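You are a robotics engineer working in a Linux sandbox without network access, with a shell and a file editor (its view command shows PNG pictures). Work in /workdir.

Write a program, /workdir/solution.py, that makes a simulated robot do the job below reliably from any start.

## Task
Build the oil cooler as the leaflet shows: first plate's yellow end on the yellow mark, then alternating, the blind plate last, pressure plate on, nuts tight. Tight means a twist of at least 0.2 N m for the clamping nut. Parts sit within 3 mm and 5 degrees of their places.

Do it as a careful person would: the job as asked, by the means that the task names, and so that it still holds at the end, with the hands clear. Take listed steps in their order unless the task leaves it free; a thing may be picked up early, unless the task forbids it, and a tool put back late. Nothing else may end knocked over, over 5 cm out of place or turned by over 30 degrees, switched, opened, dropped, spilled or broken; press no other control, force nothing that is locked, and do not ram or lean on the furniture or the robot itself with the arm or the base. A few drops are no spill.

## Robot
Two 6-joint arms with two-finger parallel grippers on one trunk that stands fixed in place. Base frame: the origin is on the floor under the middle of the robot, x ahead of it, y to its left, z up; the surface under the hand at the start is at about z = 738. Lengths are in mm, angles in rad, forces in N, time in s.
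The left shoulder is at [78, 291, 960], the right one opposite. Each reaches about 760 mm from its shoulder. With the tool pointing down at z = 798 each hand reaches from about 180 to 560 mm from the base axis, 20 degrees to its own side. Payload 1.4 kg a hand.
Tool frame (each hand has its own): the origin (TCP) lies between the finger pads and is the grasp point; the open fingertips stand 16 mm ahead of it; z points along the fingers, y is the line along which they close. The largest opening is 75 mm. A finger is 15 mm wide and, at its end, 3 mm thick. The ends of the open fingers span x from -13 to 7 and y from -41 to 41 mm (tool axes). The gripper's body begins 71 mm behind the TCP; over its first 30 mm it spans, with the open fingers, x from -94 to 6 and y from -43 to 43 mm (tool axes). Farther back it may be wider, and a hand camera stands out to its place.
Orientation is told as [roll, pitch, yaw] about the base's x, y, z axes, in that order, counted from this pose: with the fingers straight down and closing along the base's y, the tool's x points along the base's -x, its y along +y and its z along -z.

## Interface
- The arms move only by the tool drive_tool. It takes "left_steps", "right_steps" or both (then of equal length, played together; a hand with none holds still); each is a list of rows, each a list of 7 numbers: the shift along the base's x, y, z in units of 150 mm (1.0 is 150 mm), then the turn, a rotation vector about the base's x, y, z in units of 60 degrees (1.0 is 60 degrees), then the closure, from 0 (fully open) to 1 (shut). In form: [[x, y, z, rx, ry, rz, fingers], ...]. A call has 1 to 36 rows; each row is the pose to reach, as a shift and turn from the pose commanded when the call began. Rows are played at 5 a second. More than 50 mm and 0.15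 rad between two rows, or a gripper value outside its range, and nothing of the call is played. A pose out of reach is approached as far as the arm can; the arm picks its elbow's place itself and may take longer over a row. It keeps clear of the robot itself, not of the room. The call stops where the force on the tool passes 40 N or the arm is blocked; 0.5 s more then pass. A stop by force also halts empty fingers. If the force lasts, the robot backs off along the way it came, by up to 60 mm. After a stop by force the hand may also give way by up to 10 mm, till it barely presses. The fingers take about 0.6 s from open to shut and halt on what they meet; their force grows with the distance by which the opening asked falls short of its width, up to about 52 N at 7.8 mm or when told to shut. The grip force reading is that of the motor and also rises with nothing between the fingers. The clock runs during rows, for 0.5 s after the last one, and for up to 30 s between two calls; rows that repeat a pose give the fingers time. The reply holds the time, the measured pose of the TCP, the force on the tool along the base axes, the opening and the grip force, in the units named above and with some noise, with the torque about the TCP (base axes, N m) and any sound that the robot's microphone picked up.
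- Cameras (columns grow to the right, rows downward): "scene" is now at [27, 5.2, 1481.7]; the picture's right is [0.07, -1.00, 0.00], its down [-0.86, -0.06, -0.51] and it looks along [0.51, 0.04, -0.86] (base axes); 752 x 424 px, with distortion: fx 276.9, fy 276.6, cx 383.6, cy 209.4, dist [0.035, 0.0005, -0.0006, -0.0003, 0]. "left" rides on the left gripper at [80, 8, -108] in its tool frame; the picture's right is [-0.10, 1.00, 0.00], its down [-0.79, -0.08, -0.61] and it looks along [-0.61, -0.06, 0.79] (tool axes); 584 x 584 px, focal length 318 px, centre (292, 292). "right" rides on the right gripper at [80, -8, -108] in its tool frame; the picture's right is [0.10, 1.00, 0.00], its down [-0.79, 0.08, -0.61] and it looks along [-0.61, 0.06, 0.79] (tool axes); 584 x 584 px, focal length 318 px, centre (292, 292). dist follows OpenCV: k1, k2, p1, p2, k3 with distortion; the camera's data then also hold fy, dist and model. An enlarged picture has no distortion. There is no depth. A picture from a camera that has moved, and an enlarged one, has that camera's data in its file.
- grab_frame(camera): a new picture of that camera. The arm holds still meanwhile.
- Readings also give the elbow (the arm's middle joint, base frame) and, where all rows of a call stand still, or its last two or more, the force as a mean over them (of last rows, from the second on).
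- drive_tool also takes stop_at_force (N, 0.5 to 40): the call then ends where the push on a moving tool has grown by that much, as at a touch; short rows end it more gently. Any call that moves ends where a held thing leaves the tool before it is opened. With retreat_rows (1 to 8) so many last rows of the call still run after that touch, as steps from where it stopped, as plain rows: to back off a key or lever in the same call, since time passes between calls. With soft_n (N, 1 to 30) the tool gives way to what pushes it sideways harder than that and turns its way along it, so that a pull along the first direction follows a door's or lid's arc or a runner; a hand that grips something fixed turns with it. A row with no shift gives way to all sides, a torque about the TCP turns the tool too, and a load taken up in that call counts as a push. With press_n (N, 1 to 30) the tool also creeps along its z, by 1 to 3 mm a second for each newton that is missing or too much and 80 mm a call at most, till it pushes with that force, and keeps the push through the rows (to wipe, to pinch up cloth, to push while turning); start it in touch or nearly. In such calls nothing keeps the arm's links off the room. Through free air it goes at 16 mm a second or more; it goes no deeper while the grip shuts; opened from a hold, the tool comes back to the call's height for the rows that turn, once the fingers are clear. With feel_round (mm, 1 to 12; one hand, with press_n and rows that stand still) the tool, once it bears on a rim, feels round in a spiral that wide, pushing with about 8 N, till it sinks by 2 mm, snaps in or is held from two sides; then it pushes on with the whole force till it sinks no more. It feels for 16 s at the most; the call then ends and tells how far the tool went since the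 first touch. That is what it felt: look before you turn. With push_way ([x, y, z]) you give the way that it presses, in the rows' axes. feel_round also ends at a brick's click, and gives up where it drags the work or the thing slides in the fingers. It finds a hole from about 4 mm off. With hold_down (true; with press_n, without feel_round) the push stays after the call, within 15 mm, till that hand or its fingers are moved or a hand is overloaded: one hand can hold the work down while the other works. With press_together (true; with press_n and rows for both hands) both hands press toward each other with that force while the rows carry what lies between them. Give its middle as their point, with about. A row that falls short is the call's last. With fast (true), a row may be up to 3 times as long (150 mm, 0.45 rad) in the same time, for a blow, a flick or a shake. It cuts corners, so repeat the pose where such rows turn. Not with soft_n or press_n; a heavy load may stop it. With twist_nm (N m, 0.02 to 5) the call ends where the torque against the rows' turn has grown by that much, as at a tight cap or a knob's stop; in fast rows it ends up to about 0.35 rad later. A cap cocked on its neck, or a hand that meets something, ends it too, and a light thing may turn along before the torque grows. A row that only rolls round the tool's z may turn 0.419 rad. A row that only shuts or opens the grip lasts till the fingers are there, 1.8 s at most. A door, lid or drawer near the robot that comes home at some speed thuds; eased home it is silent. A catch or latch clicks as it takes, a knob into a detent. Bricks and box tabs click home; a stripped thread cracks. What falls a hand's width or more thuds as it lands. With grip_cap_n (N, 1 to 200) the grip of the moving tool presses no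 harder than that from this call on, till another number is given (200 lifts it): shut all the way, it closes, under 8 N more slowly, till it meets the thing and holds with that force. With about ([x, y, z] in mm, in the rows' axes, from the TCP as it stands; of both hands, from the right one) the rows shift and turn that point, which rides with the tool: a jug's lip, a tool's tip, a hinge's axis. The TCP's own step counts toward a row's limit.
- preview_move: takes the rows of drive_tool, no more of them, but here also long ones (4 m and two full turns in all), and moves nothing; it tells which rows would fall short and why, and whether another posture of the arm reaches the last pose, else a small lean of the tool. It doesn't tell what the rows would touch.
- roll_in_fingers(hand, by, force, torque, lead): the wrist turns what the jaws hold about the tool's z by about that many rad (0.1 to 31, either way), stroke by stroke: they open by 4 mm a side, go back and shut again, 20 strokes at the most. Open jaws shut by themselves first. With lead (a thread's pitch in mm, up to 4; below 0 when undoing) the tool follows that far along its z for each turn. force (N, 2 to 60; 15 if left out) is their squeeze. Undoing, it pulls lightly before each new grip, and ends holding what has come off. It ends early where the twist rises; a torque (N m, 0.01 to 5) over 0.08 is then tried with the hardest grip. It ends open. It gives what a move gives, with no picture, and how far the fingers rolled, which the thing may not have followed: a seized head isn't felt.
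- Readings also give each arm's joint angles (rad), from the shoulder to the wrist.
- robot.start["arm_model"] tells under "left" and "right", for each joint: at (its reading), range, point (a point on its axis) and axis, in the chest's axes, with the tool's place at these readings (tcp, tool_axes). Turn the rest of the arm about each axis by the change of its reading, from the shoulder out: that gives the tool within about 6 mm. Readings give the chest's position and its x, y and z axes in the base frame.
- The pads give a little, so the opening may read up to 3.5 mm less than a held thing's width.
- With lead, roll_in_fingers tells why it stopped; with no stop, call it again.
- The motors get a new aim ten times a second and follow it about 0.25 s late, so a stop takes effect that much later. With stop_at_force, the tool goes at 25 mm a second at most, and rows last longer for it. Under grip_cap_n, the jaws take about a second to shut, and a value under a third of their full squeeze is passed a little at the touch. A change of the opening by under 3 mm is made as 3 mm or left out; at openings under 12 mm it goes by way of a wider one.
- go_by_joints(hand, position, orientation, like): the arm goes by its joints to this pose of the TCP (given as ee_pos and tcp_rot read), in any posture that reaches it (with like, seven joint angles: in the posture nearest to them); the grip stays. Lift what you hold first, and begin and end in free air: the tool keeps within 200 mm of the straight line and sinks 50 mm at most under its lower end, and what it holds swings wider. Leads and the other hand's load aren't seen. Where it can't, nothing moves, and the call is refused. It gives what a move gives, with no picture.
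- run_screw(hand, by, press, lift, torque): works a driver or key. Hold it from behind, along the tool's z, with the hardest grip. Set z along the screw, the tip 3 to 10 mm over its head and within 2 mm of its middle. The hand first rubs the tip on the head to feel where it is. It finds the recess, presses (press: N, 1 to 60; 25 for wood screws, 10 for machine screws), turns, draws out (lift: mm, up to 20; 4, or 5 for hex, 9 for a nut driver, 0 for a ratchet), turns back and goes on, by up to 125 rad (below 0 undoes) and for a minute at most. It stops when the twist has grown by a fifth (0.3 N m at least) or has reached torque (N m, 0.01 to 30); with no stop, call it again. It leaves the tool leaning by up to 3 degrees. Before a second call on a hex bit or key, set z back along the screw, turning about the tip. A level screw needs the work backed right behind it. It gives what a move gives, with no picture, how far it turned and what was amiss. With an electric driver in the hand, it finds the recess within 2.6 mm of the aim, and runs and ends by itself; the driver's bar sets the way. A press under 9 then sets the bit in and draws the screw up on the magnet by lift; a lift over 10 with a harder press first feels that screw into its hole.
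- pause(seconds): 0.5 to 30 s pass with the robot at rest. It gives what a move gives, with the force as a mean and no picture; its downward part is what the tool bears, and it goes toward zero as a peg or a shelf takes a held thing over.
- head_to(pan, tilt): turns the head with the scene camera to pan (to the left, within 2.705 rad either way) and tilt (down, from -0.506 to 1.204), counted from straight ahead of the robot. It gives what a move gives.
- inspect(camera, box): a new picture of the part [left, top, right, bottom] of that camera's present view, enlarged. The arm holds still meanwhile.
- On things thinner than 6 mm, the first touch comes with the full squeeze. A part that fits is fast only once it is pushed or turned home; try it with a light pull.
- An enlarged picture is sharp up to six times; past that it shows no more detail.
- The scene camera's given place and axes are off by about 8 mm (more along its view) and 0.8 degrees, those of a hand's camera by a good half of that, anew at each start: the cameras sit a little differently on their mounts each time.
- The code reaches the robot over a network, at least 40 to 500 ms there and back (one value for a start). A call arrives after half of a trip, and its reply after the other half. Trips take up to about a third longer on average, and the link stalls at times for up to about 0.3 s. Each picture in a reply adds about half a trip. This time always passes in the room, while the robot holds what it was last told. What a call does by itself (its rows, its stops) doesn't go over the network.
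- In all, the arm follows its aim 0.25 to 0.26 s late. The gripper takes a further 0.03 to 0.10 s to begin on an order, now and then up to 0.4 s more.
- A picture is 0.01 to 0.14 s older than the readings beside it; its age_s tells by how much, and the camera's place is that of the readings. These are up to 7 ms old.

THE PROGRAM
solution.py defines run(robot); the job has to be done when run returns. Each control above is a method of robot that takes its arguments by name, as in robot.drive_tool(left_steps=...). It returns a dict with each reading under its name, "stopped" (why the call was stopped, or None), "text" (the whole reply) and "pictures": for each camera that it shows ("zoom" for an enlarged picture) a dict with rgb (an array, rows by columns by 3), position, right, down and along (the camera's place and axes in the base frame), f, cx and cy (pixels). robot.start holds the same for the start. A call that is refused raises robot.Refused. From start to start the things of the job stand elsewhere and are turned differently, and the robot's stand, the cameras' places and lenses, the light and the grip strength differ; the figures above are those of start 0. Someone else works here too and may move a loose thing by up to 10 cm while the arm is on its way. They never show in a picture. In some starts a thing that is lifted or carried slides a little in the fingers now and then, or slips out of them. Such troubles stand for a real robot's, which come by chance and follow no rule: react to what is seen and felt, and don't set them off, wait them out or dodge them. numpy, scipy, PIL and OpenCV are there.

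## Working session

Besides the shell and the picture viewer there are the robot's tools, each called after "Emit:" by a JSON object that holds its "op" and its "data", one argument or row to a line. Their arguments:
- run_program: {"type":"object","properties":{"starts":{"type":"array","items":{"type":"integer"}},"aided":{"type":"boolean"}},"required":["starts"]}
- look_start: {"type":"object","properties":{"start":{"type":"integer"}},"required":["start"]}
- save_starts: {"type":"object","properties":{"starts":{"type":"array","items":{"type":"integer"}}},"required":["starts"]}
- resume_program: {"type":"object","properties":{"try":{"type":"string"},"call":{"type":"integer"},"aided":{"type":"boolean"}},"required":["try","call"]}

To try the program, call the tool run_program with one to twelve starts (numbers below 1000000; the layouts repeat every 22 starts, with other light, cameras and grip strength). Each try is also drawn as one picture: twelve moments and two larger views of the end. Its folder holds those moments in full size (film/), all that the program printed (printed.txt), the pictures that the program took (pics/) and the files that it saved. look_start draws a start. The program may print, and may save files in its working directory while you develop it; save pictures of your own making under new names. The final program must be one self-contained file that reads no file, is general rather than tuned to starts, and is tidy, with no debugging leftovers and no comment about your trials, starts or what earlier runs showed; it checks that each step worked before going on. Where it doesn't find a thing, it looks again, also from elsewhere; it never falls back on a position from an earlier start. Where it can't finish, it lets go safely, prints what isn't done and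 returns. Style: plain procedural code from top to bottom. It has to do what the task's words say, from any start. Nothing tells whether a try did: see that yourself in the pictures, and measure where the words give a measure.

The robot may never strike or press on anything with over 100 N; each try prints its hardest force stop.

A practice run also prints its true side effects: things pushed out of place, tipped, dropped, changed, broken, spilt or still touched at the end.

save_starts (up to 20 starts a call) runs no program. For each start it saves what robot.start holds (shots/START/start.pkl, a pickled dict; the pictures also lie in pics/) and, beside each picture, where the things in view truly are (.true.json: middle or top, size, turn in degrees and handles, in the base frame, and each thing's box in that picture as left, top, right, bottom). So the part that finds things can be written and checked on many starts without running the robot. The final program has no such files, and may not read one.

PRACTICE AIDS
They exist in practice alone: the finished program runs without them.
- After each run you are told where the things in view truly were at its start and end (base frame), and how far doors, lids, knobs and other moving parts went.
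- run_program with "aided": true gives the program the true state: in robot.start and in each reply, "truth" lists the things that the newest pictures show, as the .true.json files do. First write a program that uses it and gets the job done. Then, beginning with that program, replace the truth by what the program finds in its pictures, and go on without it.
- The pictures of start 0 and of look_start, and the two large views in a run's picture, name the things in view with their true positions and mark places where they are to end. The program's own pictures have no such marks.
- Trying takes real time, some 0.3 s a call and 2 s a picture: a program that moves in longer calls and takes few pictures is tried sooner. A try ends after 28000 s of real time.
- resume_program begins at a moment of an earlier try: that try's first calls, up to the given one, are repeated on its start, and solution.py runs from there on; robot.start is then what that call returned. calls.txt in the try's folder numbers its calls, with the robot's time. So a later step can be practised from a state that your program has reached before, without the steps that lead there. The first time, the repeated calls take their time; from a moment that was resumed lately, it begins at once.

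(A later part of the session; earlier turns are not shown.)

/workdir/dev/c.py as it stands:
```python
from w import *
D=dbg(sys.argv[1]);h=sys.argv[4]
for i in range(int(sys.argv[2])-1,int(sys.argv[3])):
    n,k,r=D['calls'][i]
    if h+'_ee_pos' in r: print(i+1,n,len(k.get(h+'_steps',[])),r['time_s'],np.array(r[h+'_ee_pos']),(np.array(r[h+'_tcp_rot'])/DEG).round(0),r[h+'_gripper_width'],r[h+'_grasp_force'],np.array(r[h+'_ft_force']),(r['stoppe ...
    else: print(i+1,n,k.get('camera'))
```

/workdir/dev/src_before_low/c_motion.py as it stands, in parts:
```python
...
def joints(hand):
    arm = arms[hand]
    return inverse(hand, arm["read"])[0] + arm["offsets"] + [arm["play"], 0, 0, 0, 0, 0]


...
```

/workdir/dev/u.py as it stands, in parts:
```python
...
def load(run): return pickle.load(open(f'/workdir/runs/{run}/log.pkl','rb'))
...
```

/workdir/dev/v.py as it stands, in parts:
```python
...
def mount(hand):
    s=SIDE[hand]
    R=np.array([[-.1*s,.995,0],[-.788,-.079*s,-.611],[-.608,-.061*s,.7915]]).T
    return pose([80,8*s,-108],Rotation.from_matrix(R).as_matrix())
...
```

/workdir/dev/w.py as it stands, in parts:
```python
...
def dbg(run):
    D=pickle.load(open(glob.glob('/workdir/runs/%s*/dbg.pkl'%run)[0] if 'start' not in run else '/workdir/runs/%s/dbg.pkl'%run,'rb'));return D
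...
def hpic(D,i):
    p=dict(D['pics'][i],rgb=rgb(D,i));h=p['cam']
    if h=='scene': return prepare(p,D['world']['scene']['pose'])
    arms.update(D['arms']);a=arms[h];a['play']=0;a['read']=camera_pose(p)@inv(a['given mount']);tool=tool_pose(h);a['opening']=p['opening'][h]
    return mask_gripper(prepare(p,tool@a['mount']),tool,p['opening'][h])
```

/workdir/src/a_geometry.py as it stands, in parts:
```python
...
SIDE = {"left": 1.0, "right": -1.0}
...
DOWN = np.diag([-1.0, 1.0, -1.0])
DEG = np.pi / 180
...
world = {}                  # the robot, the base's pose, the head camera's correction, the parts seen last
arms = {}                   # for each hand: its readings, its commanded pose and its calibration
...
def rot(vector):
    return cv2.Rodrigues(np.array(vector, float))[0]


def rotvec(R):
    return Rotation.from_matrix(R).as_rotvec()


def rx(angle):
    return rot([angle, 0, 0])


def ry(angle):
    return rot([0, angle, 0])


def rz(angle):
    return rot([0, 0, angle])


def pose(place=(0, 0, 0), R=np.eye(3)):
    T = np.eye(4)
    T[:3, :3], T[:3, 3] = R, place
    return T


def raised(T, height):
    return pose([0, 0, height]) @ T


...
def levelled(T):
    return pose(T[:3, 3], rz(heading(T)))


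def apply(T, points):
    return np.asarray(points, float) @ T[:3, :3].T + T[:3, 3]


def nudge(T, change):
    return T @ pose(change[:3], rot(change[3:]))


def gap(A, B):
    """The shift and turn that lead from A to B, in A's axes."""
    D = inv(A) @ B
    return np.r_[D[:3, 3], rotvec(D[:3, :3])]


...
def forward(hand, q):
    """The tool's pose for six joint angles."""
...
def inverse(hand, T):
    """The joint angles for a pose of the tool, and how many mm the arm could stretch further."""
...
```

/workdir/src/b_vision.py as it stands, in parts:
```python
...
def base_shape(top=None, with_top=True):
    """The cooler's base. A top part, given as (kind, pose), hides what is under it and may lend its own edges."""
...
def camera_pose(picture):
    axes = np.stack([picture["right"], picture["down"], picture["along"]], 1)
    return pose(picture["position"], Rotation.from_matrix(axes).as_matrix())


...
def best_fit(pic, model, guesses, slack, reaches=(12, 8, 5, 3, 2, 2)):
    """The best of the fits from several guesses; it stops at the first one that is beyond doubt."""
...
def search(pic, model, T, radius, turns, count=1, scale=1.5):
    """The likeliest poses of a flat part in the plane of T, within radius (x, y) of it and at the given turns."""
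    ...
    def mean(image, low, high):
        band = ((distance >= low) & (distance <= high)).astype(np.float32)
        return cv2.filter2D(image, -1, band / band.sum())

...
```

View /workdir/dev/a.png

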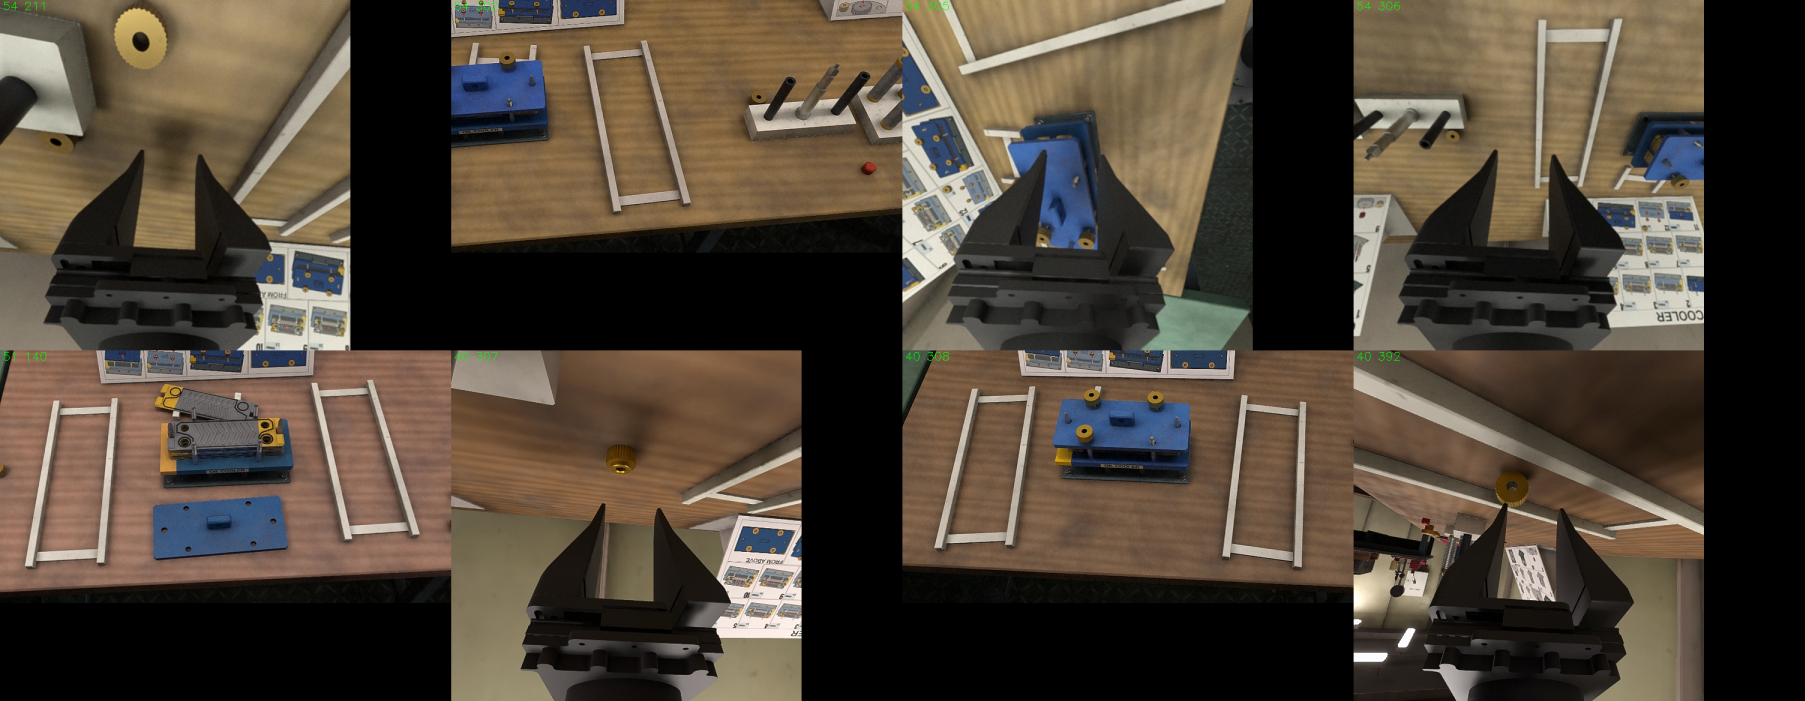

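```bash
cd /workdir/dev && python c.py 034_start40 915 953 right | cut -c1-150 | awk 'NR<8||NR>28'; python - <<'E'
from w import *
D=dbg('034_start40');arms.update(D['arms'])
for i in (943,945,949,951):
    n,k,r=D['calls'][i];print(i+1,[l for l in r['text'].split('\n') if not l.startswith(('left_','right_','time','chest','head'))],r.get('right_joint angles'))
print(arms['right']['bias'],arms['right']['offsets'])
for t in D['trace']:
    if t['tag']=='follow' and 916<t['call']<947 and t['call']%3==0: print(t['call'],t['q'],(t['q']-t['end'])*100,t['bias']*100)
names={}
for p in D['pics']:
    for t in p['truth'] or []: names.setdefault((t['name'],round(t['centre'][1]/40)),t)
for k,t in names.items():
    if 'plate' not in k[0] and 'nut' not in k[0]: print(t['name'],t['centre'],t['size'],t['yaw'],t['tilt'],t.get('foot_top_z'))
E
```

```text
915 drive_tool 19 1333.2 [ 482.8 -121.3  816.9] [  7. -37. -80.] 40.0 0.0 [0.5 0.6 0.9]  []
916 grab_frame right
917 drive_tool 2 1334.3 [ 488.8 -113.   790.9] [  3. -38. -77.] 40.0 0.1 [-2.7 -2.1  1. ]  []
918 grab_frame right
919 drive_tool 1 1335.2 [516.8 -97.8 786.3] [  3. -37. -76.] 40.0 0.1 [-7.5 -5.  -0.3]  []
920 drive_tool 2 1336.1 [ 519.1 -101.1  787. ] [  3. -37. -77.] 40.0 0.1 [ 3.2  1.9 -2. ]  []
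921 drive_tool 2 1337.1 [ 520.7 -100.5  789.2] [  3. -37. -78.] 40.0 0.0 [-5.4 -4.  -1.3]  []
943 drive_tool 1 1354.4 [ 520.2 -106.   791.9] [  2. -37. -76.] 40.0 0.0 [ 2.4  0.9 -1.8]  []
944 drive_tool 2 1355.3 [ 516.3 -108.   788.2] [  1. -37. -75.] 40.0 0.1 [3.4 3.  1.5]  []
945 grab_frame right
946 drive_tool 2 1356.2 [ 522.7 -106.4  789.6] [  2. -37. -76.] 40.0 0.3 [-9.2 -5.8  1.5]  []
947 pause 0 1357.2 [ 523.2 -106.   789.8] [  2. -37. -76.] 40.0 0.3 [-6.  -5.  -0.1]  []
948 drive_tool 2 1358.4 [ 521.5 -107.   788.4] [  1. -37. -75.] 50.2 0.1 [-1.3 -0.8  0.1]  []
949 drive_tool 9 1359.4 [ 501.5 -118.8  781.7] [ -4. -37. -71.] 50.2 0.0 [ 2.1 -0.9 -1.8]  []
950 pause 0 1360.4 [ 501.5 -118.8  781.7] [ -4. -37. -71.] 50.2 0.0 [ 1.8  0.7 -2.7]  []
951 drive_tool 2 1361.6 [ 501.6 -118.6  782.1] [ -4. -37. -71.] 60.0 0.1 [ 0.9  0.7 -2.1]  []
952 drive_tool 10 1362.3 [ 491.4 -124.8  787.2] [ -6. -38. -70.] 60.0 0.1 [ 4.3  1.3 -1.4]  []
953 grab_frame scene
944 ["right joints allow a turn about the tool's z of: [0.0, 0.0]"] [0.527, 1.227, 0.0, 0.698, 1.396, 2.196, 1.89]
946 ['right hand out of reach, approached as far as the arm can: row 1 (row 1: joint 4 at its end (1 is at the shoulder); short by 7.0 mm and 0.017 rad)', "right joints allow a turn about the tool's z of: [0.175, 0.0]"] [0.524, 1.243, 0.0, 0.661, 1.396, 2.197, 1.881]
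950 [] [0.52, 1.206, 0.0, 0.771, 1.398, 2.19, 1.864]
952 ['right hand out of reach, approached as far as the arm can: row 1 (row 1: joint 4 at its end (1 is at the shoulder); short by 7.0 mm and 0.052 rad)', "right joints allow a turn about the tool's z of: [0.175, 0.0]"] [0.518, 1.162, 0.0, 0.84, 1.4, 2.189, 1.861]
[-0.01 -0.01  0.02  0.05 -0.01 -0.01] [-0.03  0.08 -0.15  0.22  0.05  0.04]
921 [0.51 1.3  0.56 1.67 2.24 1.96] [-0.21 -1.54  3.86  5.73 -0.72 -0.13] [-0.41 -0.37  0.01  0.96 -0.24 -0.49]
924 [0.51 1.3  0.56 1.67 2.24 1.96] [-0.05 -0.82  1.37  5.27 -0.32 -0.4 ] [-0.48 -0.76  0.52  1.5  -0.42 -0.49]
930 [0.5  1.31 0.53 1.67 2.24 1.94] [-0.01  0.31 -0.15  5.84 -0.05 -0.19] [-0.54 -1.13  1.31  2.4  -0.46 -0.5 ]
933 [0.5  1.31 0.53 1.67 2.24 1.94] [-0.01 -0.22  0.98  5.7  -0.07 -0.12] [-0.54 -1.38  1.65  2.94 -0.46 -0.53]
939 [0.5  1.31 0.54 1.68 2.24 1.93] [ 0.07  0.18  0.03  6.01 -0.13 -0.05] [-0.53 -1.43  2.05  3.84 -0.54 -0.59]
942 [0.5  1.31 0.54 1.68 2.24 1.93] [ 0.07  0.04 -0.16  5.65 -0.15 -0.22] [-0.53 -1.37  1.98  4.38 -0.54 -0.59]
retaining cap [357.0, -518.0, 754.0] [18.0, 18.0, 15.0] -93.0 0 [747.0, 762.0]
filter candle [423.0, -573.0, 818.0] [22.0, 22.0, 127.0] -93.0 0 [755.0, 882.0]
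distance tube [461.0, -377.0, 829.0] [16.0, 16.0, 100.0] -93.0 0 [779.0, 879.0]
scrap tray [608.0, 691.0, 762.0] [120.0, 150.0, 30.0] -93.0 0 [747.0, 777.0]
cooler leaflet [827.0, 109.0, 880.0] [420.0, 193.0, 265.0] -91.0 0 [747.0, 1012.0]
drive shaft [458.0, -435.0, 833.0] [24.0, 24.0, 161.0] -93.0 0 [753.0, 914.0]
shaft holder [458.0, -435.0, 775.0] [168.0, 52.0, 56.0] -93.0 0 [747.0, 803.0]
distance tube [455.0, -493.0, 829.0] [16.0, 16.0, 100.0] -93.0 0 [779.0, 879.0]
```

```bash
cd /workdir/dev && for r in ../runs/034* ../runs/033_start40 ../runs/033_start24; do echo -n "${r##*/} "; grep calibration $r/notes.txt | tail -1 | sed -E 's/  +/ /g; s/\[ /[/g; s/, \(\[[^)]*\)//g' | cut -d' ' -f5- | cut -c1-200; done
```

```text
034_start40 9.55 [540.93 85.33 812.45] (([1.77 -0.86 -1.27 -0.35 0.38 0.05], [-1.2 0.78 -5.35])))
034_start45 1.77 [535.54 16.67 798.64] (([0.27 -0.08 0.19 -0.23 0.64 2.07], [-4.79 -3.33 -10.8 ])))
034_start46 1.98 [528.63 111.55 800.09] (([0.43 -0.06 0.22 1.19 2.87 0.37], [-1.15 0.78 -1.91])))
034_start48 1.70 [517.17 24.95 790.75] (([0.03 -0.24 0.59 -0.58 1.03 -1.7 ], [-4.13 -1.17 0.16])))
034_start50 11.65 [527.52 30.78 806.23] (([1.61 -0.88 -1.17 0.09 -1.12 -2.36], [1.09 -1.33 0.24])))
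034_start51 1.93 [533.97 -3.25 786.85] (([0.96 -0.16 0.09 -0.17 0.84 -0.08], [8.9 0.75 -1.35])))
034_start52 2.27 [492.14 82.35 786.23] (([-0.91 -0.02 0.46 1.14 -0.86 2.02], [1.05 2.21 -2.97])))
034_start53 1.98 [520.89 77.49 797.55] (([-1.12 -0.06 0.12 2.25 0.63 -0.28], [0.61 4.14 4.03])))
034_start54 2.10 [512.51 134. 790.54] (([-1.01 -0.25 0.39 0.63 -2.05 -1.94], [0.01 2.76 -7.02])))
034_start56 5.82 [541.37 58.64 785.27] (([0.28 0.87 0.18 -4.81 -1.29 1.76], [-1.79 1.91 3.9 ])))
034_start61 2.43 [498.86 152.42 787.38] (([0.36 -0.16 0.56 0.83 0.99 2.11], [0.55 -1.7 -1.68])))
034_start63 3.36 [541.15 98.02 792.49] (([1.99 0.69 0.2 -4.92 3.43 0.73], [-5.39 -5.4 -1.78])))
033_start40 9.99 [541.13 85.1 812.5 ] (([1.79 -0.88 -1.25 -0.41 0.4 0.17], [-1.1 0.95 -5.36])))
033_start24 2.25 [528.18 112.01 800.01] (([0.4 -0.14 0.31 1.2 2.88 0.29], [-1.11 0.91 -2.57])))
```

```bash
cd /workdir/dev && cat > t66.py <<'E'
# refits the calibration views of runs offline and stores them
from w import *
import os
V=pickle.load(open('views.pkl','rb')) if os.path.exists('views.pkl') else {}
for d in sorted(sum([glob.glob('/workdir/runs/%s*'%r) for r in sys.argv[1:]],[])):
    run=d.split('/')[-1];D=dbg(run);N=open(d+'/notes.txt').read();world.update(D['world']);world['studs taken']=[]
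    import re
    views=[]
    for p,h,q in re.findall(r' p(\d+) \d+s\] view (\w+) ([\d.]+)',N):
        p=int(p);pic=hpic(D,p);base=world['base'];model=base_shape()
        guesses = itertools.chain([base], (T for height in (0, -20, 20) for T in search(pic, model, raised(base, height), (80, 80), np.arange(-12, 13, 2) * DEG, 1, 2.5)))
        seen, quality = best_fit(pic, model, guesses, (30, 30, 30, 0.1, 0.1, 0.1), (16, 12, 8, 8, 5, 3, 2, 2))
        call=[c for c in D['calls'][:D['pics'][p]['call']] if c[0]=='drive_tool'][-1][2]
        views.append(dict(hand=h,q=joints(h)-arms[h]['offsets'],seen=inv(pic['pose'])@seen,quality=quality,p=p,torque=call[h+'_torque'],force=call[h+'_ft_force'],raw=call[h+'_joint angles']))
    tr=[t for t in D['truth'] if t['name']=='channel plate']
    V[run]=dict(views=views,arms={h:{k:v for k,v in a.items() if k!='view'} for h,a in D['arms'].items()},base=world['base'],true=min(tr,key=lambda t:t['centre'][2])['centre'],first=levelled(camera_pose(D['pics'][0])@world['base in scene']))
pickle.dump(V,open('views.pkl','wb'))
E
python t66.py 032 033 034; cat > t67.py <<'E'
from w import *
V=pickle.load(open('views.pkl','rb'))
for run in sys.argv[1:]:
    v=V[run];print(run,v['base'][:3,3],v['true'],[a['offsets']/DEG for a in v['arms'].values()])
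    for x in v['views']:
        a=v['arms'][x['hand']];g=gap(v['base'],forward(x['hand'],x['q']+a['offsets'])@a['mount']@x['seen'])
        print(' ',x['hand'][0],x['p'],'%.2f'%x['quality'],x['q'],(g*[1,1,1,57,57,57]).round(1),np.array(x['force']).round(0))
E
python t67.py 034_start40 034_start50
```

```text
034_start40 [540.93  85.33 812.45] [541.0, 100.0, 801.0] [array([ 1.77, -0.86, -1.27, -0.35,  0.38,  0.05]), array([-1.51,  4.62, -8.76, 12.71,  3.04,  2.18])]
  l 4 0.88 [0.39 0.73 0.71 1.5  1.56 0.04] [ 0.9  2.1  0.2 -0.2 -0.1 -0. ] [-1.  0.  1.]
  l 6 0.85 [ 0.34  0.56  1.09  1.28  1.52 -0.18] [ 1.   0.9  0.6 -0.1  0.1  0.1] [ 4. -2.  1.]
  l 7 0.91 [ 0.28  0.84  0.7   1.46  1.4  -1.29] [0.6 0.8 1.1 0.1 0.4 0. ] [-9.  2. -2.]
  l 8 0.89 [ 0.33  0.34  1.59  0.82  1.47 -1.8 ] [ 0.2 -1.6 -0.2  0.1  0.   0.1] [ 3. -1.  1.]
  l 9 0.89 [ 0.54  0.24  1.67  0.81  1.82 -1.1 ] [-0.9 -0.5 -0.5 -0.  -0.2  0.1] [-0.  0. -2.]
  l 10 0.86 [ 0.29  0.26  1.63  0.86  1.46 -0.78] [ 0.5 -1.  -0.9 -0.2  0.1  0.1] [ 4. -1.  0.]
  l 11 0.87 [0.33 0.28 1.66 0.8  1.48 1.33] [-1.7 -0.8 -0.6 -0.2 -0.2 -0.1] [ 4. -1.  2.]
  l 12 0.85 [0.37 0.49 1.33 1.05 1.55 0.85] [-1.3 -0.  -0.2 -0.1 -0.1 -0.2] [-3.  2. -2.]
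  r 14 0.89 [0.63 0.92 0.55 1.33 1.5  0.28] [ 1.3 -4.3 -0.6 -0.3  0.   0.6] [4. 2. 2.]
  r 16 0.85 [0.72 0.84 0.63 1.18 1.57 0.15] [ 0.8 -2.3  0.4 -0.3  0.   0.4] [6. 5. 2.]
  r 17 0.91 [ 0.64  0.93  0.57  1.14  1.39 -0.98] [-0.2 -6.4  0.7 -0.1 -0.1  0.3] [3. 3. 0.]
  r 18 0.88 [ 0.75  0.68  1.07  0.81  1.6  -1.48] [ 0.9  2.6  0.3  0.2  0.3 -0.2] [3. 2. 1.]
  r 19 0.91 [ 0.93  0.75  0.89  1.02  1.93 -0.77] [-1.6  8.2 -1.3  0.3  0.3 -0.4] [-2. -4. -1.]
  r 20 0.87 [ 0.75  0.53  1.24  0.78  1.6  -0.41] [-1.3  1.8  1.6  0.4  0.3 -0.8] [4. 3. 1.]
  r 21 0.87 [0.74 0.6  1.17 0.78 1.59 1.66] [ 0.9  4.   0.1  0.3  0.2 -0.4] [ 3.  3. -0.]
  r 22 0.88 [0.75 0.85 0.71 1.07 1.61 1.15] [ 1.7 -1.4 -0.6 -0.1 -0.1  0.4] [4. 4. 1.]
034_start50 [527.52  30.78 806.23] [531.0, 46.0, 794.0] [array([ 1.61, -0.88, -1.17,  0.09, -1.12, -2.36]), array([-1.19,  0.86, -2.76,  6.61,  0.47, -0.  ])]
  l 4 0.88 [0.46 0.84 0.69 1.46 1.55 0.11] [-0.2  1.7  0.7 -0.2  0.  -0.1] [-7.  3. -4.]
  l 6 0.83 [ 0.47  0.58  1.05  1.27  1.56 -0.03] [ 0.   1.6  0.7 -0.2 -0.2 -0.1] [ 2. -1.  1.]
  l 7 0.91 [ 0.38  0.87  0.66  1.46  1.42 -1.16] [ 1.4  1.4  0.4  0.2  0.1 -0. ] [ 3. -1.  2.]
  l 8 0.90 [ 0.48  0.36  1.58  0.79  1.56 -1.65] [-1.1 -0.8 -0.6  0.1  0.1 -0.2] [ 3. -2.  1.]
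  l 9 0.87 [ 0.69  0.32  1.58  0.85  1.91 -0.92] [-0.9 -0.3  0.4 -0.1  0.1  0. ] [-2.  2. -1.]
  l 10 0.85 [ 0.45  0.28  1.61  0.84  1.55 -0.59] [ 0.6 -1.2 -1.2 -0.1  0.   0.2] [ 2. -1.  0.]
  l 11 0.87 [0.48 0.33 1.6  0.81 1.56 1.5 ] [-1.7 -1.1 -1.2 -0.1  0.2 -0.1] [ 3. -1.  0.]
  l 12 0.81 [0.51 0.56 1.23 1.08 1.61 1.02] [-0.8  0.   0.2  0.   0.2 -0.1] [ 3. -1.  1.]
  r 14 0.92 [0.58 0.93 0.53 1.41 1.52 0.23] [-5.  -7.5  0.3 -0.3  0.1 -0.5] [4. 3. 2.]
  r 16 0.89 [0.63 0.83 0.63 1.37 1.59 0.12] [-1.5 -0.3  0.5 -0.1  0.1  0.1] [6. 5. 3.]
  r 17 0.88 [ 0.54  0.94  0.51  1.35  1.43 -1.01] [-9.8 -8.8 -0.2  0.   0.2 -0.9] [-3. -2. -0.]
  r 18 0.90 [ 0.63  0.5   1.36  0.75  1.59 -1.52] [ 3.7  4.8 -0.7  0.4  0.2  0.4] [3. 2. 1.]
  r 19 0.92 [ 0.84  0.49  1.31  0.89  1.94 -0.82] [3.8 5.8 0.3 0.2 0.1 0.4] [-2. -2. -1.]
  r 20 0.89 [ 0.63  0.37  1.48  0.77  1.6  -0.49] [ 2.4  2.7 -0.5  0.3 -0.   0.1] [2. 2. 0.]
  r 21 0.86 [0.68 0.42 1.47 0.74 1.62 1.64] [ 4.6  1.5  1.1 -0.   0.1  0.3] [2. 2. 1.]
  r 22 0.85 [0.69 0.66 1.06 1.03 1.64 1.15] [ 4.1  4.  -0.2  0.1  0.2  0.4] [-3. -3. -1.]
```

```bash
cd /workdir/dev && cat > t68.py <<'E'
from w import *
V=pickle.load(open('views.pkl','rb'))
def solve(v,h,extra=None,pin=True):
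    a=v['arms'][h];X=[x for x in v['views'] if x['hand']==h and x['quality']>0.75]
    def mis(x):
        y=x*spread;base=nudge(v['base'],[*y[:3],*(y[16:18] if extra=='tilt' else (0,0)),y[3]]);mount=nudge(a['given mount'],y[10:16])
        out=[x];prev=None
        for w in X:
            q=w['q']+y[4:10]
            if extra=='scale': q=q+y[16:22]*(w['q']-[.5,.6,1,1,1.57,0])
            if extra=='play' and prev is not None: q=q+y[16:22]*np.sign(w['q']-prev)*.3
            prev=w['q']
            out.append(gap(base,forward(h,q)@mount@w['seen'])/[0.8,0.8,0.5,0.003,0.003,0.003])
        if pin: out+=[apply(mount,t)/0.2 for t in a['fingers']]
        return np.concatenate(out)
    spread=np.array([15,15,15,.015]+[.02]*3+[.05,.05,.03]+[5]*3+[.01]*3+[.03]*6)
    r=least_squares(mis,np.zeros(22));return r.cost*2,r.x*spread
if __name__=='__main__':
  for run,v in V.items():
    for h in SIDE:
        c,x=solve(v,h);s='%s %s %4.0f %s %s'%(run,h[0],c,(x[4:10]/DEG).round(1),x[10:13].round(1))
        if c>70:
            s+=' | nopin %.0f %s'%((lambda r:(r[0],r[1][10:13].round(1)))(solve(v,h,None,False)))
            for e in ('tilt','scale','play'): s+=' %s %.0f'%(e,solve(v,h,e)[0])
        if c>50: print(s)
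E
python t68.py; grep fingers ../runs/034_start{40,50,56,63}/notes.txt | grep -v TROUBLE| sed -E 's/  +/ /g' | cut -c9-120
```

```text
032_start11 r  225 [-0.4  1.1 -4.   8.7  2.8  1.2] [-2.8 -1.   0.2] | nopin 222 [-0.8 -1.1  0.9] tilt 200 scale 203 play 184
032_start12 l   98 [-0.1  1.   0.5 -5.1 -1.5  1.9] [ 1.8 -2.3  2.7] | nopin 84 [ 0.6 -5.6  8.6] tilt 97 scale 62 play 48
032_start5 r   59 [-0.2 -0.3  0.3  2.3  0.7 -3.4] [-2.4 -6.4 13.9]
032_start6 r  490 [-1.1 -0.4 -3.4  8.5  0.4 -0.3] [-7.3  4.6 -1.4] | nopin 284 [ -3.8 -11.   23. ] tilt 431 scale 260 play 281
033_start13 r  141 [-0.4  0.7 -2.2  5.6  0.9 -2. ] [ -5.3   3.4 -11.3] | nopin 75 [-3.2 -5.   1.4] tilt 125 scale 87 play 95
033_start15 l  114 [-0.2  0.2 -1.4  5.9  1.2  0.5] [ 2.9 -0.8 -4.3] | nopin 79 [ 1.4 -5.6  4.5] tilt 104 scale 84 play 72
033_start38 l   57 [-0.1 -0.5  0.   1.   2.4 -3. ] [-3.9 -0.8 -7.1]
033_start39 r   57 [-0.3 -0.2  0.6  1.3 -0.1 -1.8] [-2.2  0.2  0.7]
033_start40 r  393 [ -0.5   0.8 -10.9  18.7   3.4   3.2] [-4.2 -1.1 -4.4] | nopin 336 [ -2.1 -11.1   9. ] tilt 382 scale 281 play 309
033_start41 l   75 [ 1.3  0.5 -0.1 -4.5  3.5  1.2] [ 0.6 -0.8 -5.8] | nopin 74 [-0.4 -1.1 -5.8] tilt 73 scale 62 play 71
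033_start69 r   62 [-0.7  0.7  0.7 -4.7 -1.6 -1. ] [-3.4  0.8 -0.5]
034_start40 r  381 [ -0.5   1.  -10.7  18.2   3.4   3.2] [-4.1 -1.1 -4.4] | nopin 329 [ -2.2 -10.6   8.2] tilt 371 scale 274 play 305
034_start50 r  685 [-0.9 -0.9 -4.4  9.9  0.5 -0.2] [-0.3  1.6  5.6] | nopin 433 [  3.1 -16.6  34. ] tilt 608 scale 369 play 435
034_start56 l  109 [-0.   1.1  0.5 -5.4 -1.4  1.6] [-1.6  1.8  3.9] | nopin 94 [-1.5 -2.1 10.4] tilt 104 scale 60 play 50
034_start63 l   95 [ 1.1  0.8  0.4 -5.2  3.3  0.3] [-5.4 -5.5 -1.7] | nopin 91 [-4.9 -6.5  0.9] tilt 94 scale 76 play 91
034_start40/notes.txt:[c9 p3 9s] fingers left [-2.47 1.29 4.99 -0. -0. 0. ] 0.93
034_start40/notes.txt:[c12 p5 12s] fingers left [-2.46 1.29 5. -0. -0. 0. ] 0.94
034_start40/notes.txt:[c28 p13 34s] fingers right [-2.97 4.67 3.09 -0.01 -0. 0. ] 0.92
034_start40/notes.txt:[c31 p15 39s] fingers right [-2.96 4.64 2.96 -0.01 -0. 0. ] 0.94
034_start50/notes.txt:[c9 p3 10s] fingers left [-1.1 -1.63 -1.28 0.01 -0.01 -0. ] 0.95
034_start50/notes.txt:[c12 p5 13s] fingers left [-1.12 -1.63 -1.29 0.01 -0.01 -0. ] 0.95
034_start50/notes.txt:[c28 p13 40s] fingers right [ 5.73 -1.78 -2.44 -0. 0. 0. ] 0.89
034_start50/notes.txt:[c31 p15 46s] fingers right [ 5.72 -1.84 -2.4 -0. 0. 0. ] 0.92
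034_start56/notes.txt:[c9 p3 8s] fingers left [ 3.61 0.84 -2.01 0.01 -0.01 -0. ] 0.89
034_start56/notes.txt:[c12 p5 11s] fingers left [ 3.57 0.85 -2.03 0.01 -0.01 -0. ] 0.91
034_start56/notes.txt:[c28 p13 35s] fingers right [-1.41 1.23 -0.8 -0.01 -0. 0. ] 0.92
034_start56/notes.txt:[c31 p15 38s] fingers right [-1.33 1.28 -0.64 -0.01 -0. 0.01] 0.91
034_start63/notes.txt:[c8 p3 8s] fingers left [-5.33 5.11 -1.49 -0. -0. -0. ] 0.96
034_start63/notes.txt:[c11 p5 11s] fingers left [-5.36 5.15 -1.43 -0. -0. 0. ] 0.95
034_start63/notes.txt:[c27 p13 35s] fingers right [-4.5 0.01 -4.37 -0. -0. 0. ] 0.95
034_start63/notes.txt:[c30 p15 39s] fingers right [-4.47 -0.05 -4.47 -0. -0.01 0. ] 0.95
```

```bash
cd /workdir/dev && cat > t69.py <<'E'
from w import *
V=pickle.load(open('views.pkl','rb'))
def chain(h,q,E):
    s=SIDE[h];N=lambda i:pose(E[i,:3],rot(E[i,3:]))
    T=pose([60,300*s,960])@N(0)@pose(R=rz(-s*q[0]))@pose([20,0,0])@N(1)@pose(R=ry(q[1]))@pose([0,0,264])@N(2)@pose(R=ry(q[2]))@pose([252.2*np.cos(1.811),0,252.2*np.sin(1.811)])@N(3)
    T=T@pose(R=ry(q[3]-np.pi))@pose([0,0,-74])@N(4)@pose(R=rx(s*(q[4]-np.pi/2)))@N(5)@pose(R=rz(s*q[5])@DOWN)@N(6)@pose([44,0,166.3])
    return T
assert np.allclose(chain('right',np.arange(6)*.3,np.zeros((7,6))),forward('right',np.arange(6)*.3))
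def solve(v,h,extra=None,drop=()):
    a=v['arms'][h];X=[x for x in v['views'] if x['hand']==h and x['quality']>0.75];X=[x for i,x in enumerate(X) if i not in drop]
    def mis(x):
        y=x*spread;base=nudge(v['base'],[*y[:3],0,0,y[3]]);mount=nudge(a['given mount'],y[10:16])
        out=[x];E=np.zeros((7,6));e=y[16:22]
        if isinstance(extra,int): E[extra]=e*[300,300,300,1,1,1]
        for w in X:
            q=w['q']+y[4:10]
            if extra=='grav':
                hs=[apply(forward(h,q+st),[-30,0,-110])[2] for st in np.eye(7,6)/1000];q=q+e*(hs[6]-np.array(hs[:6]))*[0,3,3,20,20,20]
            if extra=='sin': q=q+e*np.sin(2*q)
            out.append(gap(base,chain(h,q,E)@mount@w['seen'])/[0.8,0.8,0.5,0.003,0.003,0.003])
        out+=[apply(mount,t)/0.2 for t in a['fingers']]
        return np.concatenate(out)
    spread=np.array([15,15,15,.015]+[.02]*3+[.05,.05,.03]+[5]*3+[.01]*3+[.05]*6)
    r=least_squares(mis,np.zeros(22));return r.cost*2,r.x*spread,r.fun[22:22+6*len(X)].reshape(-1,6)
if __name__=='__main__':
  for run,h in (('034_start50','right'),('034_start40','right'),('032_start11','right'),('034_start56','left'),('033_start15','left')):
    v=V[run];R={e:solve(v,h,e) for e in (None,0,1,2,3,4,5,6,'grav','sin')}
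    print(run,{e:round(r[0]) for e,r in R.items()},'drop',[round(solve(v,h,None,(i,))[0]) for i in range(8)])
    e=min(R,key=lambda e:R[e][0]);print('  ',e,R[e][1][4:10]/DEG,R[e][1][16:]*[300,300,300,57,57,57])
  for x in V['034_start50']['views'][8:]: print(x['q'],np.array(x['raw'])[[0,1,3,4,5,6]])
E
python t69.py
```

```text
034_start50 {None: 685, 0: 602, 1: 387, 2: 203, 3: 224, 4: 617, 5: 408, 6: 370, 'grav': 529, 'sin': 289} drop [525, 653, 352, 593, 623, 640, 629, 634]
   2 [-1.08 -0.31 -0.39  7.74 -3.02 -1.12] [ 2.96 -1.26 -1.13 -2.24 -2.4  -2.39]
034_start40 {None: 381, 0: 369, 1: 219, 2: 192, 3: 105, 4: 243, 5: 293, 6: 321, 'grav': 304, 'sin': 251} drop [331, 364, 316, 361, 290, 347, 344, 364]
   3 [ 0.97  0.82 -0.48  4.14  1.39  3.82] [-41.63 -35.13 -17.24   1.96   4.12  -1.81]
032_start11 {None: 225, 0: 199, 1: 145, 2: 145, 3: 114, 4: 205, 5: 207, 6: 221, 'grav': 218, 'sin': 152} drop [185, 194, 110, 217, 215, 189, 206, 218]
   3 [-0.81  0.76 -0.06  2.5   1.39  1.47] [-16.86  -0.74  -5.73   0.     2.48  -1.52]
034_start56 {None: 109, 0: 103, 1: 75, 2: 51, 3: 48, 4: 97, 5: 92, 6: 88, 'grav': 94, 'sin': 65} drop [102, 99, 44, 96, 97, 106, 102, 96]
   3 [ 0.29  0.13 -0.18 -1.82 -0.87  1.39] [ 5.72  0.78 -5.73 -0.32 -1.81 -0.65]
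033_start15 {None: 114, 0: 103, 1: 86, 2: 93, 3: 80, 4: 97, 5: 87, 6: 77, 'grav': 97, 'sin': 78} drop [93, 106, 40, 104, 101, 106, 106, 108]
   6 [-0.27 -0.07  0.26  4.42  1.1  -0.03] [-0.72  0.28 10.9   0.42 -0.23  0.07]
[0.58 0.93 0.53 1.41 1.52 0.23] [0.58 0.93 0.54 1.41 1.52 0.23]
[0.63 0.83 0.63 1.37 1.59 0.12] [0.62 0.83 0.62 1.37 1.59 0.12]
[ 0.54  0.94  0.51  1.35  1.43 -1.01] [ 0.54  0.94  0.52  1.34  1.43 -1.01]
[ 0.63  0.5   1.36  0.75  1.59 -1.52] [ 0.63  0.5   1.36  0.75  1.59 -1.52]
[ 0.84  0.49  1.31  0.89  1.94 -0.82] [ 0.84  0.49  1.31  0.88  1.94 -0.82]
[ 0.63  0.37  1.48  0.77  1.6  -0.49] [ 0.63  0.37  1.48  0.77  1.6  -0.48]
[0.68 0.42 1.47 0.74 1.62 1.64] [0.68 0.42 1.47 0.74 1.62 1.64]
[0.69 0.66 1.06 1.03 1.64 1.15] [0.69 0.66 1.06 1.03 1.64 1.15]
```

```bash
cd /workdir/dev && cat > t70.py <<'E'
from w import *
V=pickle.load(open('views.pkl','rb'))
for run,h in (('034_start50','right'),('034_start40','right'),('034_start56','left'),('034_start45','left')):
    v=V[run];a=v['arms'][h];X=[x for x in v['views'] if x['hand']==h]
    D=dbg(run);P=[t for t in D['truth'] if t['name']=='channel plate'];c=np.mean([t['centre'] for t in P],0);z=min(t['centre'][2] for t in P)-2
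    B=pose([c[0],c[1],z],rz(np.mean([t['yaw']%180 for t in P])*DEG))
    def offs(x):
        mount=nudge(a['given mount'],np.r_[x[:3]*5,x[3:6]*.01]);b=nudge(B,[*x[6:9]*.7,0,0,x[9]*.006])
        return mount,np.array([inverse(h,b@inv(w['seen'])@inv(mount))[0]-w['q'] for w in X])
    def mis(x):
        m,o=offs(x);return np.r_[x,np.concatenate([apply(m,t)/.2 for t in a['fingers']]),((o-o.mean(0))/.01).ravel()]
    r=least_squares(mis,np.zeros(10));print(run,h)
    for w,o in zip(X,offs(r.x)[1]): print('  ',w['q'],'pitch %4.0f'%((w['q'][1:4].sum()-np.pi)/DEG),(o/DEG).round(1),'sum %.1f'%(o[1:4].sum()/DEG))
E
python t70.py
```

```text
034_start50 right
   [0.58 0.93 0.53 1.41 1.52 0.23] pitch  -15 [ 0.5  2.6 -2.4  4.3 -0.  -1.5] sum 4.4
   [0.63 0.83 0.63 1.37 1.59 0.12] pitch  -19 [-0.2  3.5 -3.9  4.7 -0.1 -1.7] sum 4.3
   [ 0.54  0.94  0.51  1.35  1.43 -1.01] pitch  -19 [ 0.9  2.8 -2.7  4.6 -0.3 -1.5] sum 4.7
   [ 0.63  0.5   1.36  0.75  1.59 -1.52] pitch  -31 [-1.2  3.6 -3.5  4.5 -0.4 -2.2] sum 4.6
   [ 0.84  0.49  1.31  0.89  1.94 -0.82] pitch  -26 [-1.5  3.  -2.3  3.2 -0.5 -2.7] sum 3.9
   [ 0.63  0.37  1.48  0.77  1.6  -0.49] pitch  -30 [-0.8  3.1 -2.3  3.5 -0.3 -2.3] sum 4.2
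   [0.68 0.42 1.47 0.74 1.62 1.64] pitch  -29 [-0.9  3.2 -2.5  3.6  0.4 -2.1] sum 4.3
   [0.69 0.66 1.06 1.03 1.64 1.15] pitch  -23 [-0.9  3.2 -3.2  4.   0.4 -2.1] sum 4.0
034_start40 right
   [0.63 0.92 0.55 1.33 1.5  0.28] pitch  -20 [-0.6  5.5 -7.3 10.6  2.4  1.1] sum 8.8
   [0.72 0.84 0.63 1.18 1.57 0.15] pitch  -29 [-0.9  6.2 -8.4 11.   2.1  0.7] sum 8.8
   [ 0.64  0.93  0.57  1.14  1.39 -0.98] pitch  -28 [-0.3  5.6 -7.3 10.8  2.7  1.2] sum 9.1
   [ 0.75  0.68  1.07  0.81  1.6  -1.48] pitch  -34 [-1.3  6.4 -8.4 10.3  2.  -0.2] sum 8.3
   [ 0.93  0.75  0.89  1.02  1.93 -0.77] pitch  -28 [-1.8  6.  -8.   9.1  1.9 -1.2] sum 7.1
   [ 0.75  0.53  1.24  0.78  1.6  -0.41] pitch  -34 [-1.4  6.1 -7.3  9.3  1.6 -0.8] sum 8.1
   [0.74 0.6  1.17 0.78 1.59 1.66] pitch  -34 [-1.5  6.2 -7.9  9.5  1.9 -0.6] sum 7.8
   [0.75 0.85 0.71 1.07 1.61 1.15] pitch  -29 [-0.9  5.7 -7.6 10.3  2.4  0.7] sum 8.4
034_start56 left
   [0.43 0.77 0.75 1.46 1.55 0.08] pitch   -9 [-0.2 -3.1  5.8 -5.7 -2.   1.2] sum -3.1
   [ 0.42  0.51  1.19  1.25  1.56 -0.12] pitch  -11 [-0.2 -2.5  3.7 -4.3 -1.7  1.3] sum -3.2
   [ 0.34  0.85  0.69  1.49  1.43 -1.25] pitch   -6 [ 0.4 -2.7  5.4 -6.  -1.1  1.4] sum -3.2
   [ 0.42  0.34  1.63  0.79  1.54 -1.75] pitch  -22 [-0.1 -2.7  3.5 -4.6 -1.   1.7] sum -3.8
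   [ 0.64  0.27  1.67  0.83  1.9  -1.03] pitch  -21 [ 0.2 -2.4  2.9 -4.  -1.1  1.9] sum -3.4
   [ 0.39  0.24  1.68  0.84  1.53 -0.7 ] pitch  -22 [-0.  -2.   2.2 -3.3 -1.3  1.3] sum -3.2
   [0.45 0.29 1.66 0.81 1.55 1.41] pitch  -22 [-0.7 -2.7  3.4 -4.4 -2.5  1.1] sum -3.7
   [0.48 0.5  1.34 1.06 1.61 0.93] pitch  -14 [-0.6 -2.8  4.1 -4.8 -2.3  1.2] sum -3.5
034_start45 left
   [0.47 0.84 0.63 1.46 1.55 0.12] pitch  -12 [-0.1 -0.1  0.7 -0.7  0.2  1.7] sum -0.1
   [ 0.51  0.72  0.83  1.33  1.56 -0.05] pitch  -15 [-0.1 -0.1  0.8 -0.7  0.2  1.7] sum 0.0
   [ 0.45  0.93  0.55  1.43  1.41 -1.15] pitch  -13 [ 0.4 -0.3  1.  -0.8  0.8  1.9] sum -0.0
   [ 0.55  0.45  1.46  0.79  1.56 -1.64] pitch  -25 [ 0.1  0.1  0.6 -0.6  0.7  1.9] sum -0.0
   [ 0.74  0.44  1.42  0.88  1.89 -0.94] pitch  -23 [-0.  -0.1  0.7 -0.7  0.5  1.7] sum -0.1
   [ 0.5   0.36  1.49  0.84  1.54 -0.61] pitch  -26 [ 0.2  0.5 -0.3  0.1  0.4  1.7] sum 0.2
   [0.51 0.36 1.58 0.76 1.55 1.47] pitch  -25 [-0.1  0.   0.5 -0.7  0.4  1.7] sum -0.2
   [0.53 0.6  1.17 1.05 1.59 0.97] pitch  -18 [-0.1 -0.2  0.8 -0.8  0.4  1.7] sum -0.2
```

```bash
cd /workdir/dev && cat > t71.py <<'E'
from w import *
V=pickle.load(open('views.pkl','rb'))
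def tool(h,q,o,e,m):
    T=forward(h,q+o)
    if m=='base': T[:3,:3]=rot(e[:3])@T[:3,:3]
    if m=='tool': T[:3,:3]=T[:3,:3]@rot(e[:3])
    if m=='wrist': T[:3,:3]=forward(h,q+o+np.r_[0,0,0,e[:3]])[:3,:3]
    if m=='shift': T[:3,3]+=e[:3]*300
    if m=='share': T[:3,3]+=(forward(h,q)[:3,3]-T[:3,3])*e[0]*10
    return T
def solve(v,h,m=None):
    a=v['arms'][h];X=[x for x in v['views'] if x['hand']==h and x['quality']>0.75]
    def mis(x):
        y=x*spread;base=nudge(v['base'],[*y[:3],0,0,y[3]]);mount=nudge(a['given mount'],y[10:16])
        out=[x]+[gap(base,tool(h,w['q'],y[4:10],y[16:],m)@mount@w['seen'])/[0.8,0.8,0.5,0.003,0.003,0.003] for w in X]
        return np.concatenate(out+[apply(mount,t)/0.2 for t in a['fingers']])
    spread=np.array([15,15,15,.015]+[.02]*3+[.05,.05,.03]+[5]*3+[.01]*3+[.05]*3)
    r=least_squares(mis,np.zeros(19));y=r.x*spread;return r.cost*2,y,nudge(v['base'],[*y[:3],0,0,y[3]])[:3,3]-v['true']+[0,0,2]
if __name__=='__main__':
  for run,h in (('034_start50','right'),('034_start40','right'),('032_start11','right'),('034_start56','left'),('033_start15','left'),('033_start13','right'),('034_start63','left'),('034_start45','left'),('034_start46','left'),('034_start53','left')):
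    v=V[run];R={e:solve(v,h,e) for e in (None,'base','tool','wrist','shift','share')}
    e=min(R,key=lambda e:R[e][0]);print(run,{e:round(r[0]) for e,r in R.items()},e,R[e][1][4:10]/DEG,R[e][1][16:]/DEG,R[e][2])
E
python t71.py
```

```text
034_start50 {None: 685, 'base': 580, 'tool': 676, 'wrist': 670, 'shift': 684, 'share': 676} base [ 0.23  0.74 -4.23 10.17  1.94  0.51] [ 2.76 -0.63 -2.72] [-15.33 -14.43  20.38]
034_start40 {None: 381, 'base': 329, 'tool': 380, 'wrist': 373, 'shift': 377, 'share': 338} base [ -1.85   2.1  -10.5   18.01   2.69   2.67] [-0.04 -1.39  3.06] [-13.34 -25.39  38.78]
032_start11 {None: 225, 'base': 152, 'tool': 223, 'wrist': 221, 'shift': 225, 'share': 219} base [-1.76  1.91 -3.66  8.56  1.44  0.73] [-0.85 -1.84  3.07] [ -9.88 -12.61  10.91]
034_start56 {None: 109, 'base': 84, 'tool': 108, 'wrist': 101, 'shift': 109, 'share': 109} base [ 0.86  1.71  0.34 -5.05 -1.2   1.98] [-0.58 -0.53  1.85] [ 15.19 -12.56 -11.63]
033_start15 {None: 114, 'base': 90, 'tool': 112, 'wrist': 105, 'shift': 114, 'share': 112} base [ 0.5   1.03 -1.81  6.55  0.78  0.94] [-0.18 -1.2   1.06] [-17.67  -0.67   8.93]
033_start13 {None: 141, 'base': 131, 'tool': 135, 'wrist': 136, 'shift': 140, 'share': 141} base [-0.53  1.62 -2.24  5.72  0.62 -1.91] [ 0.48 -0.99  0.27] [-7.2  -6.51  4.57]
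034_start63 {None: 95, 'base': 79, 'tool': 94, 'wrist': 88, 'shift': 95, 'share': 89} base [ 0.58  1.07  0.5  -5.09  2.72  0.16] [ 0.6  -0.72 -1.39] [18.96  0.84 -8.73]
034_start45 {None: 35, 'base': 33, 'tool': 35, 'wrist': 34, 'shift': 35, 'share': 35} base [ 0.15  0.18 -0.01  0.09  0.41  2.09] [ 0.07 -0.46 -0.04] [0.3  0.12 1.43]
034_start46 {None: 29, 'base': 27, 'tool': 29, 'wrist': 26, 'shift': 29, 'share': 27} wrist [ 0.1  -0.12  0.22  1.22  2.3  -0.03] [0.06 0.53 0.09] [-4.14  7.72  4.39]
034_start53 {None: 44, 'base': 40, 'tool': 44, 'wrist': 42, 'shift': 44, 'share': 44} base [-0.41  0.19  0.1   2.47  0.6   0.05] [-0.14 -0.45  0.57] [-7.39  6.4   2.64]
```

```bash
cd /workdir/dev && cat > t72.py <<'E'
from w import *
V=pickle.load(open('views.pkl','rb'))
for run,h in (('034_start50','right'),('034_start40','right'),('034_start56','left'),('034_start53','left')):
    v=V[run];a=v['arms'][h];X=[x for x in v['views'] if x['hand']==h]
    D=dbg(run);P=[t for t in D['truth'] if t['name']=='channel plate'];c=np.mean([t['centre'] for t in P],0);z=min(t['centre'][2] for t in P)-2
    B=pose([c[0],c[1],z],rz(np.mean([t['yaw']%180 for t in P])*DEG));print(run,h)
    for w in X:
        R=forward(h,w['q']);T=B@inv(w['seen'])@inv(a['mount']);A=rz(SIDE[h]*w['q'][0])
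        print('  ',R[:3,3].round(),w['q'],(A@(T-R)[:3,3]).round(1),(A@rotvec(T[:3,:3]@R[:3,:3].T)/DEG).round(1))
E
python t72.py
```

```text
034_start50 right
   [459. -14. 959.] [0.58 0.93 0.53 1.41 1.52 0.23] [-11.1   1.9 -10.6] [-0.3  4.9  1.3]
   [452. -13. 985.] [0.63 0.83 0.63 1.37 1.59 0.12] [ -7.3  -4.3 -12. ] [-0.4  4.8  0.7]
   [521. -41. 965.] [ 0.54  0.94  0.51  1.35  1.43 -1.01] [ -9.4   7.7 -13.8] [-0.3  4.6  1.7]
   [508. -34. 972.] [ 0.63  0.5   1.36  0.75  1.59 -1.52] [ -0.5 -10.1 -16.4] [-0.5  4.3  0.3]
   [439. -13. 987.] [ 0.84  0.49  1.31  0.89  1.94 -0.82] [ -2.6 -13.6 -12.8] [-0.6  4.5  0.3]
   [442. -54. 971.] [ 0.63  0.37  1.48  0.77  1.6  -0.49] [ -2.2  -8.6 -13.5] [-0.6  4.5  0.6]
   [427.  43. 972.] [0.68 0.42 1.47 0.74 1.62 1.64] [ -3.6 -10.2 -18.2] [-0.3  4.7  0.4]
   [435.  45. 963.] [0.69 0.66 1.06 1.03 1.64 1.15] [ -5.2 -11.  -14.1] [-0.4  4.5  0.3]
034_start40 right
   [456.  19. 967.] [0.63 0.92 0.55 1.33 1.5  0.28] [-24.6 -11.4 -17.2] [-2.1  8.9 -2.8]
   [452.  57. 991.] [0.72 0.84 0.63 1.18 1.57 0.15] [-21.5 -13.6 -21.9] [-1.6  8.7 -2.9]
   [518.  32. 968.] [ 0.64  0.93  0.57  1.14  1.39 -0.98] [-25.6  -9.7 -25.7] [-1.9  9.1 -2.8]
   [508.  50. 980.] [ 0.75  0.68  1.07  0.81  1.6  -1.48] [-11.1 -18.5 -25.3] [-1.6  8.  -2.4]
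   [443.  66. 987.] [ 0.93  0.75  0.89  1.02  1.93 -0.77] [-12.5 -21.7 -15.3] [-2.1  7.3 -1.9]
   [446.  28. 977.] [ 0.75  0.53  1.24  0.78  1.6  -0.41] [ -9.5 -16.9 -21. ] [-1.7  8.  -1.9]
   [446. 105. 988.] [0.74 0.6  1.17 0.78 1.59 1.66] [ -4.9 -19.7 -27.8] [-1.8  8.1 -2.3]
   [452. 109. 977.] [0.75 0.85 0.71 1.07 1.61 1.15] [-17.5 -15.1 -25.6] [-1.9  8.5 -2.9]
034_start56 left
   [458. 110. 979.] [0.43 0.77 0.75 1.46 1.55 0.08] [ 2.5 -7.  -2.6] [-1.8 -3.6  1.6]
   [430. 138. 974.] [ 0.42  0.51  1.19  1.25  1.56 -0.12] [ 0.1 -7.6 -0.4] [-1.7 -3.8  1.6]
   [513. 157. 957.] [ 0.34  0.85  0.69  1.49  1.43 -1.25] [ 2.8 -7.8 -3.5] [-1.6 -3.4  1.4]
   [491. 151. 949.] [ 0.42  0.34  1.63  0.79  1.54 -1.75] [-3.  -3.6  4.7] [-1.8 -3.9  1.7]
   [433. 135. 968.] [ 0.64  0.27  1.67  0.83  1.9  -1.03] [-1.4 -8.   0.5] [-1.8 -4.2  1.5]
   [430. 171. 952.] [ 0.39  0.24  1.68  0.84  1.53 -0.7 ] [-0.8 -7.2  3.1] [-1.7 -3.7  1.3]
   [427.  73. 952.] [0.45 0.29 1.66 0.81 1.55 1.41] [ 0.1 -4.2  7. ] [-1.9 -3.7  1.5]
   [431.  76. 946.] [0.48 0.5  1.34 1.06 1.61 0.93] [ 1.2 -5.2  2.8] [-1.8 -3.7  1.9]
034_start53 left
   [441. 110. 990.] [0.44 0.7  0.82 1.47 1.55 0.1 ] [-1.8  7.4 -4.2] [ 0.4  2.1 -1.3]
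   [427. 121. 981.] [ 0.45  0.43  1.29  1.13  1.55 -0.06] [-1.2  8.3 -6.4] [ 0.5  2.3 -1.1]
   [519. 147. 962.] [ 0.35  0.86  0.66  1.47  1.41 -1.19] [-0.5  1.9 -5.2] [ 0.8  2.2 -1.3]
   [487. 140. 968.] [ 0.43  0.26  1.7   0.7   1.52 -1.69] [ 0.2  5.4 -9.3] [ 0.8  2.2 -0.8]
   [424. 123. 978.] [ 0.66  0.19  1.74  0.76  1.88 -0.96] [-1.5  8.7 -6.5] [ 0.8  2.3 -1. ]
   [426. 163. 965.] [ 0.4   0.14  1.77  0.74  1.5  -0.65] [ 0.6  4.2 -7.3] [ 0.8  2.5 -1.1]
   [420.  63. 969.] [0.47 0.2  1.76 0.71 1.53 1.48] [-1.8  6.7 -8.7] [ 0.6  2.5 -1. ]
   [427.  64. 956.] [0.49 0.39 1.47 0.92 1.59 0.99] [-3.   7.  -6.4] [ 0.6  2.3 -1. ]
```

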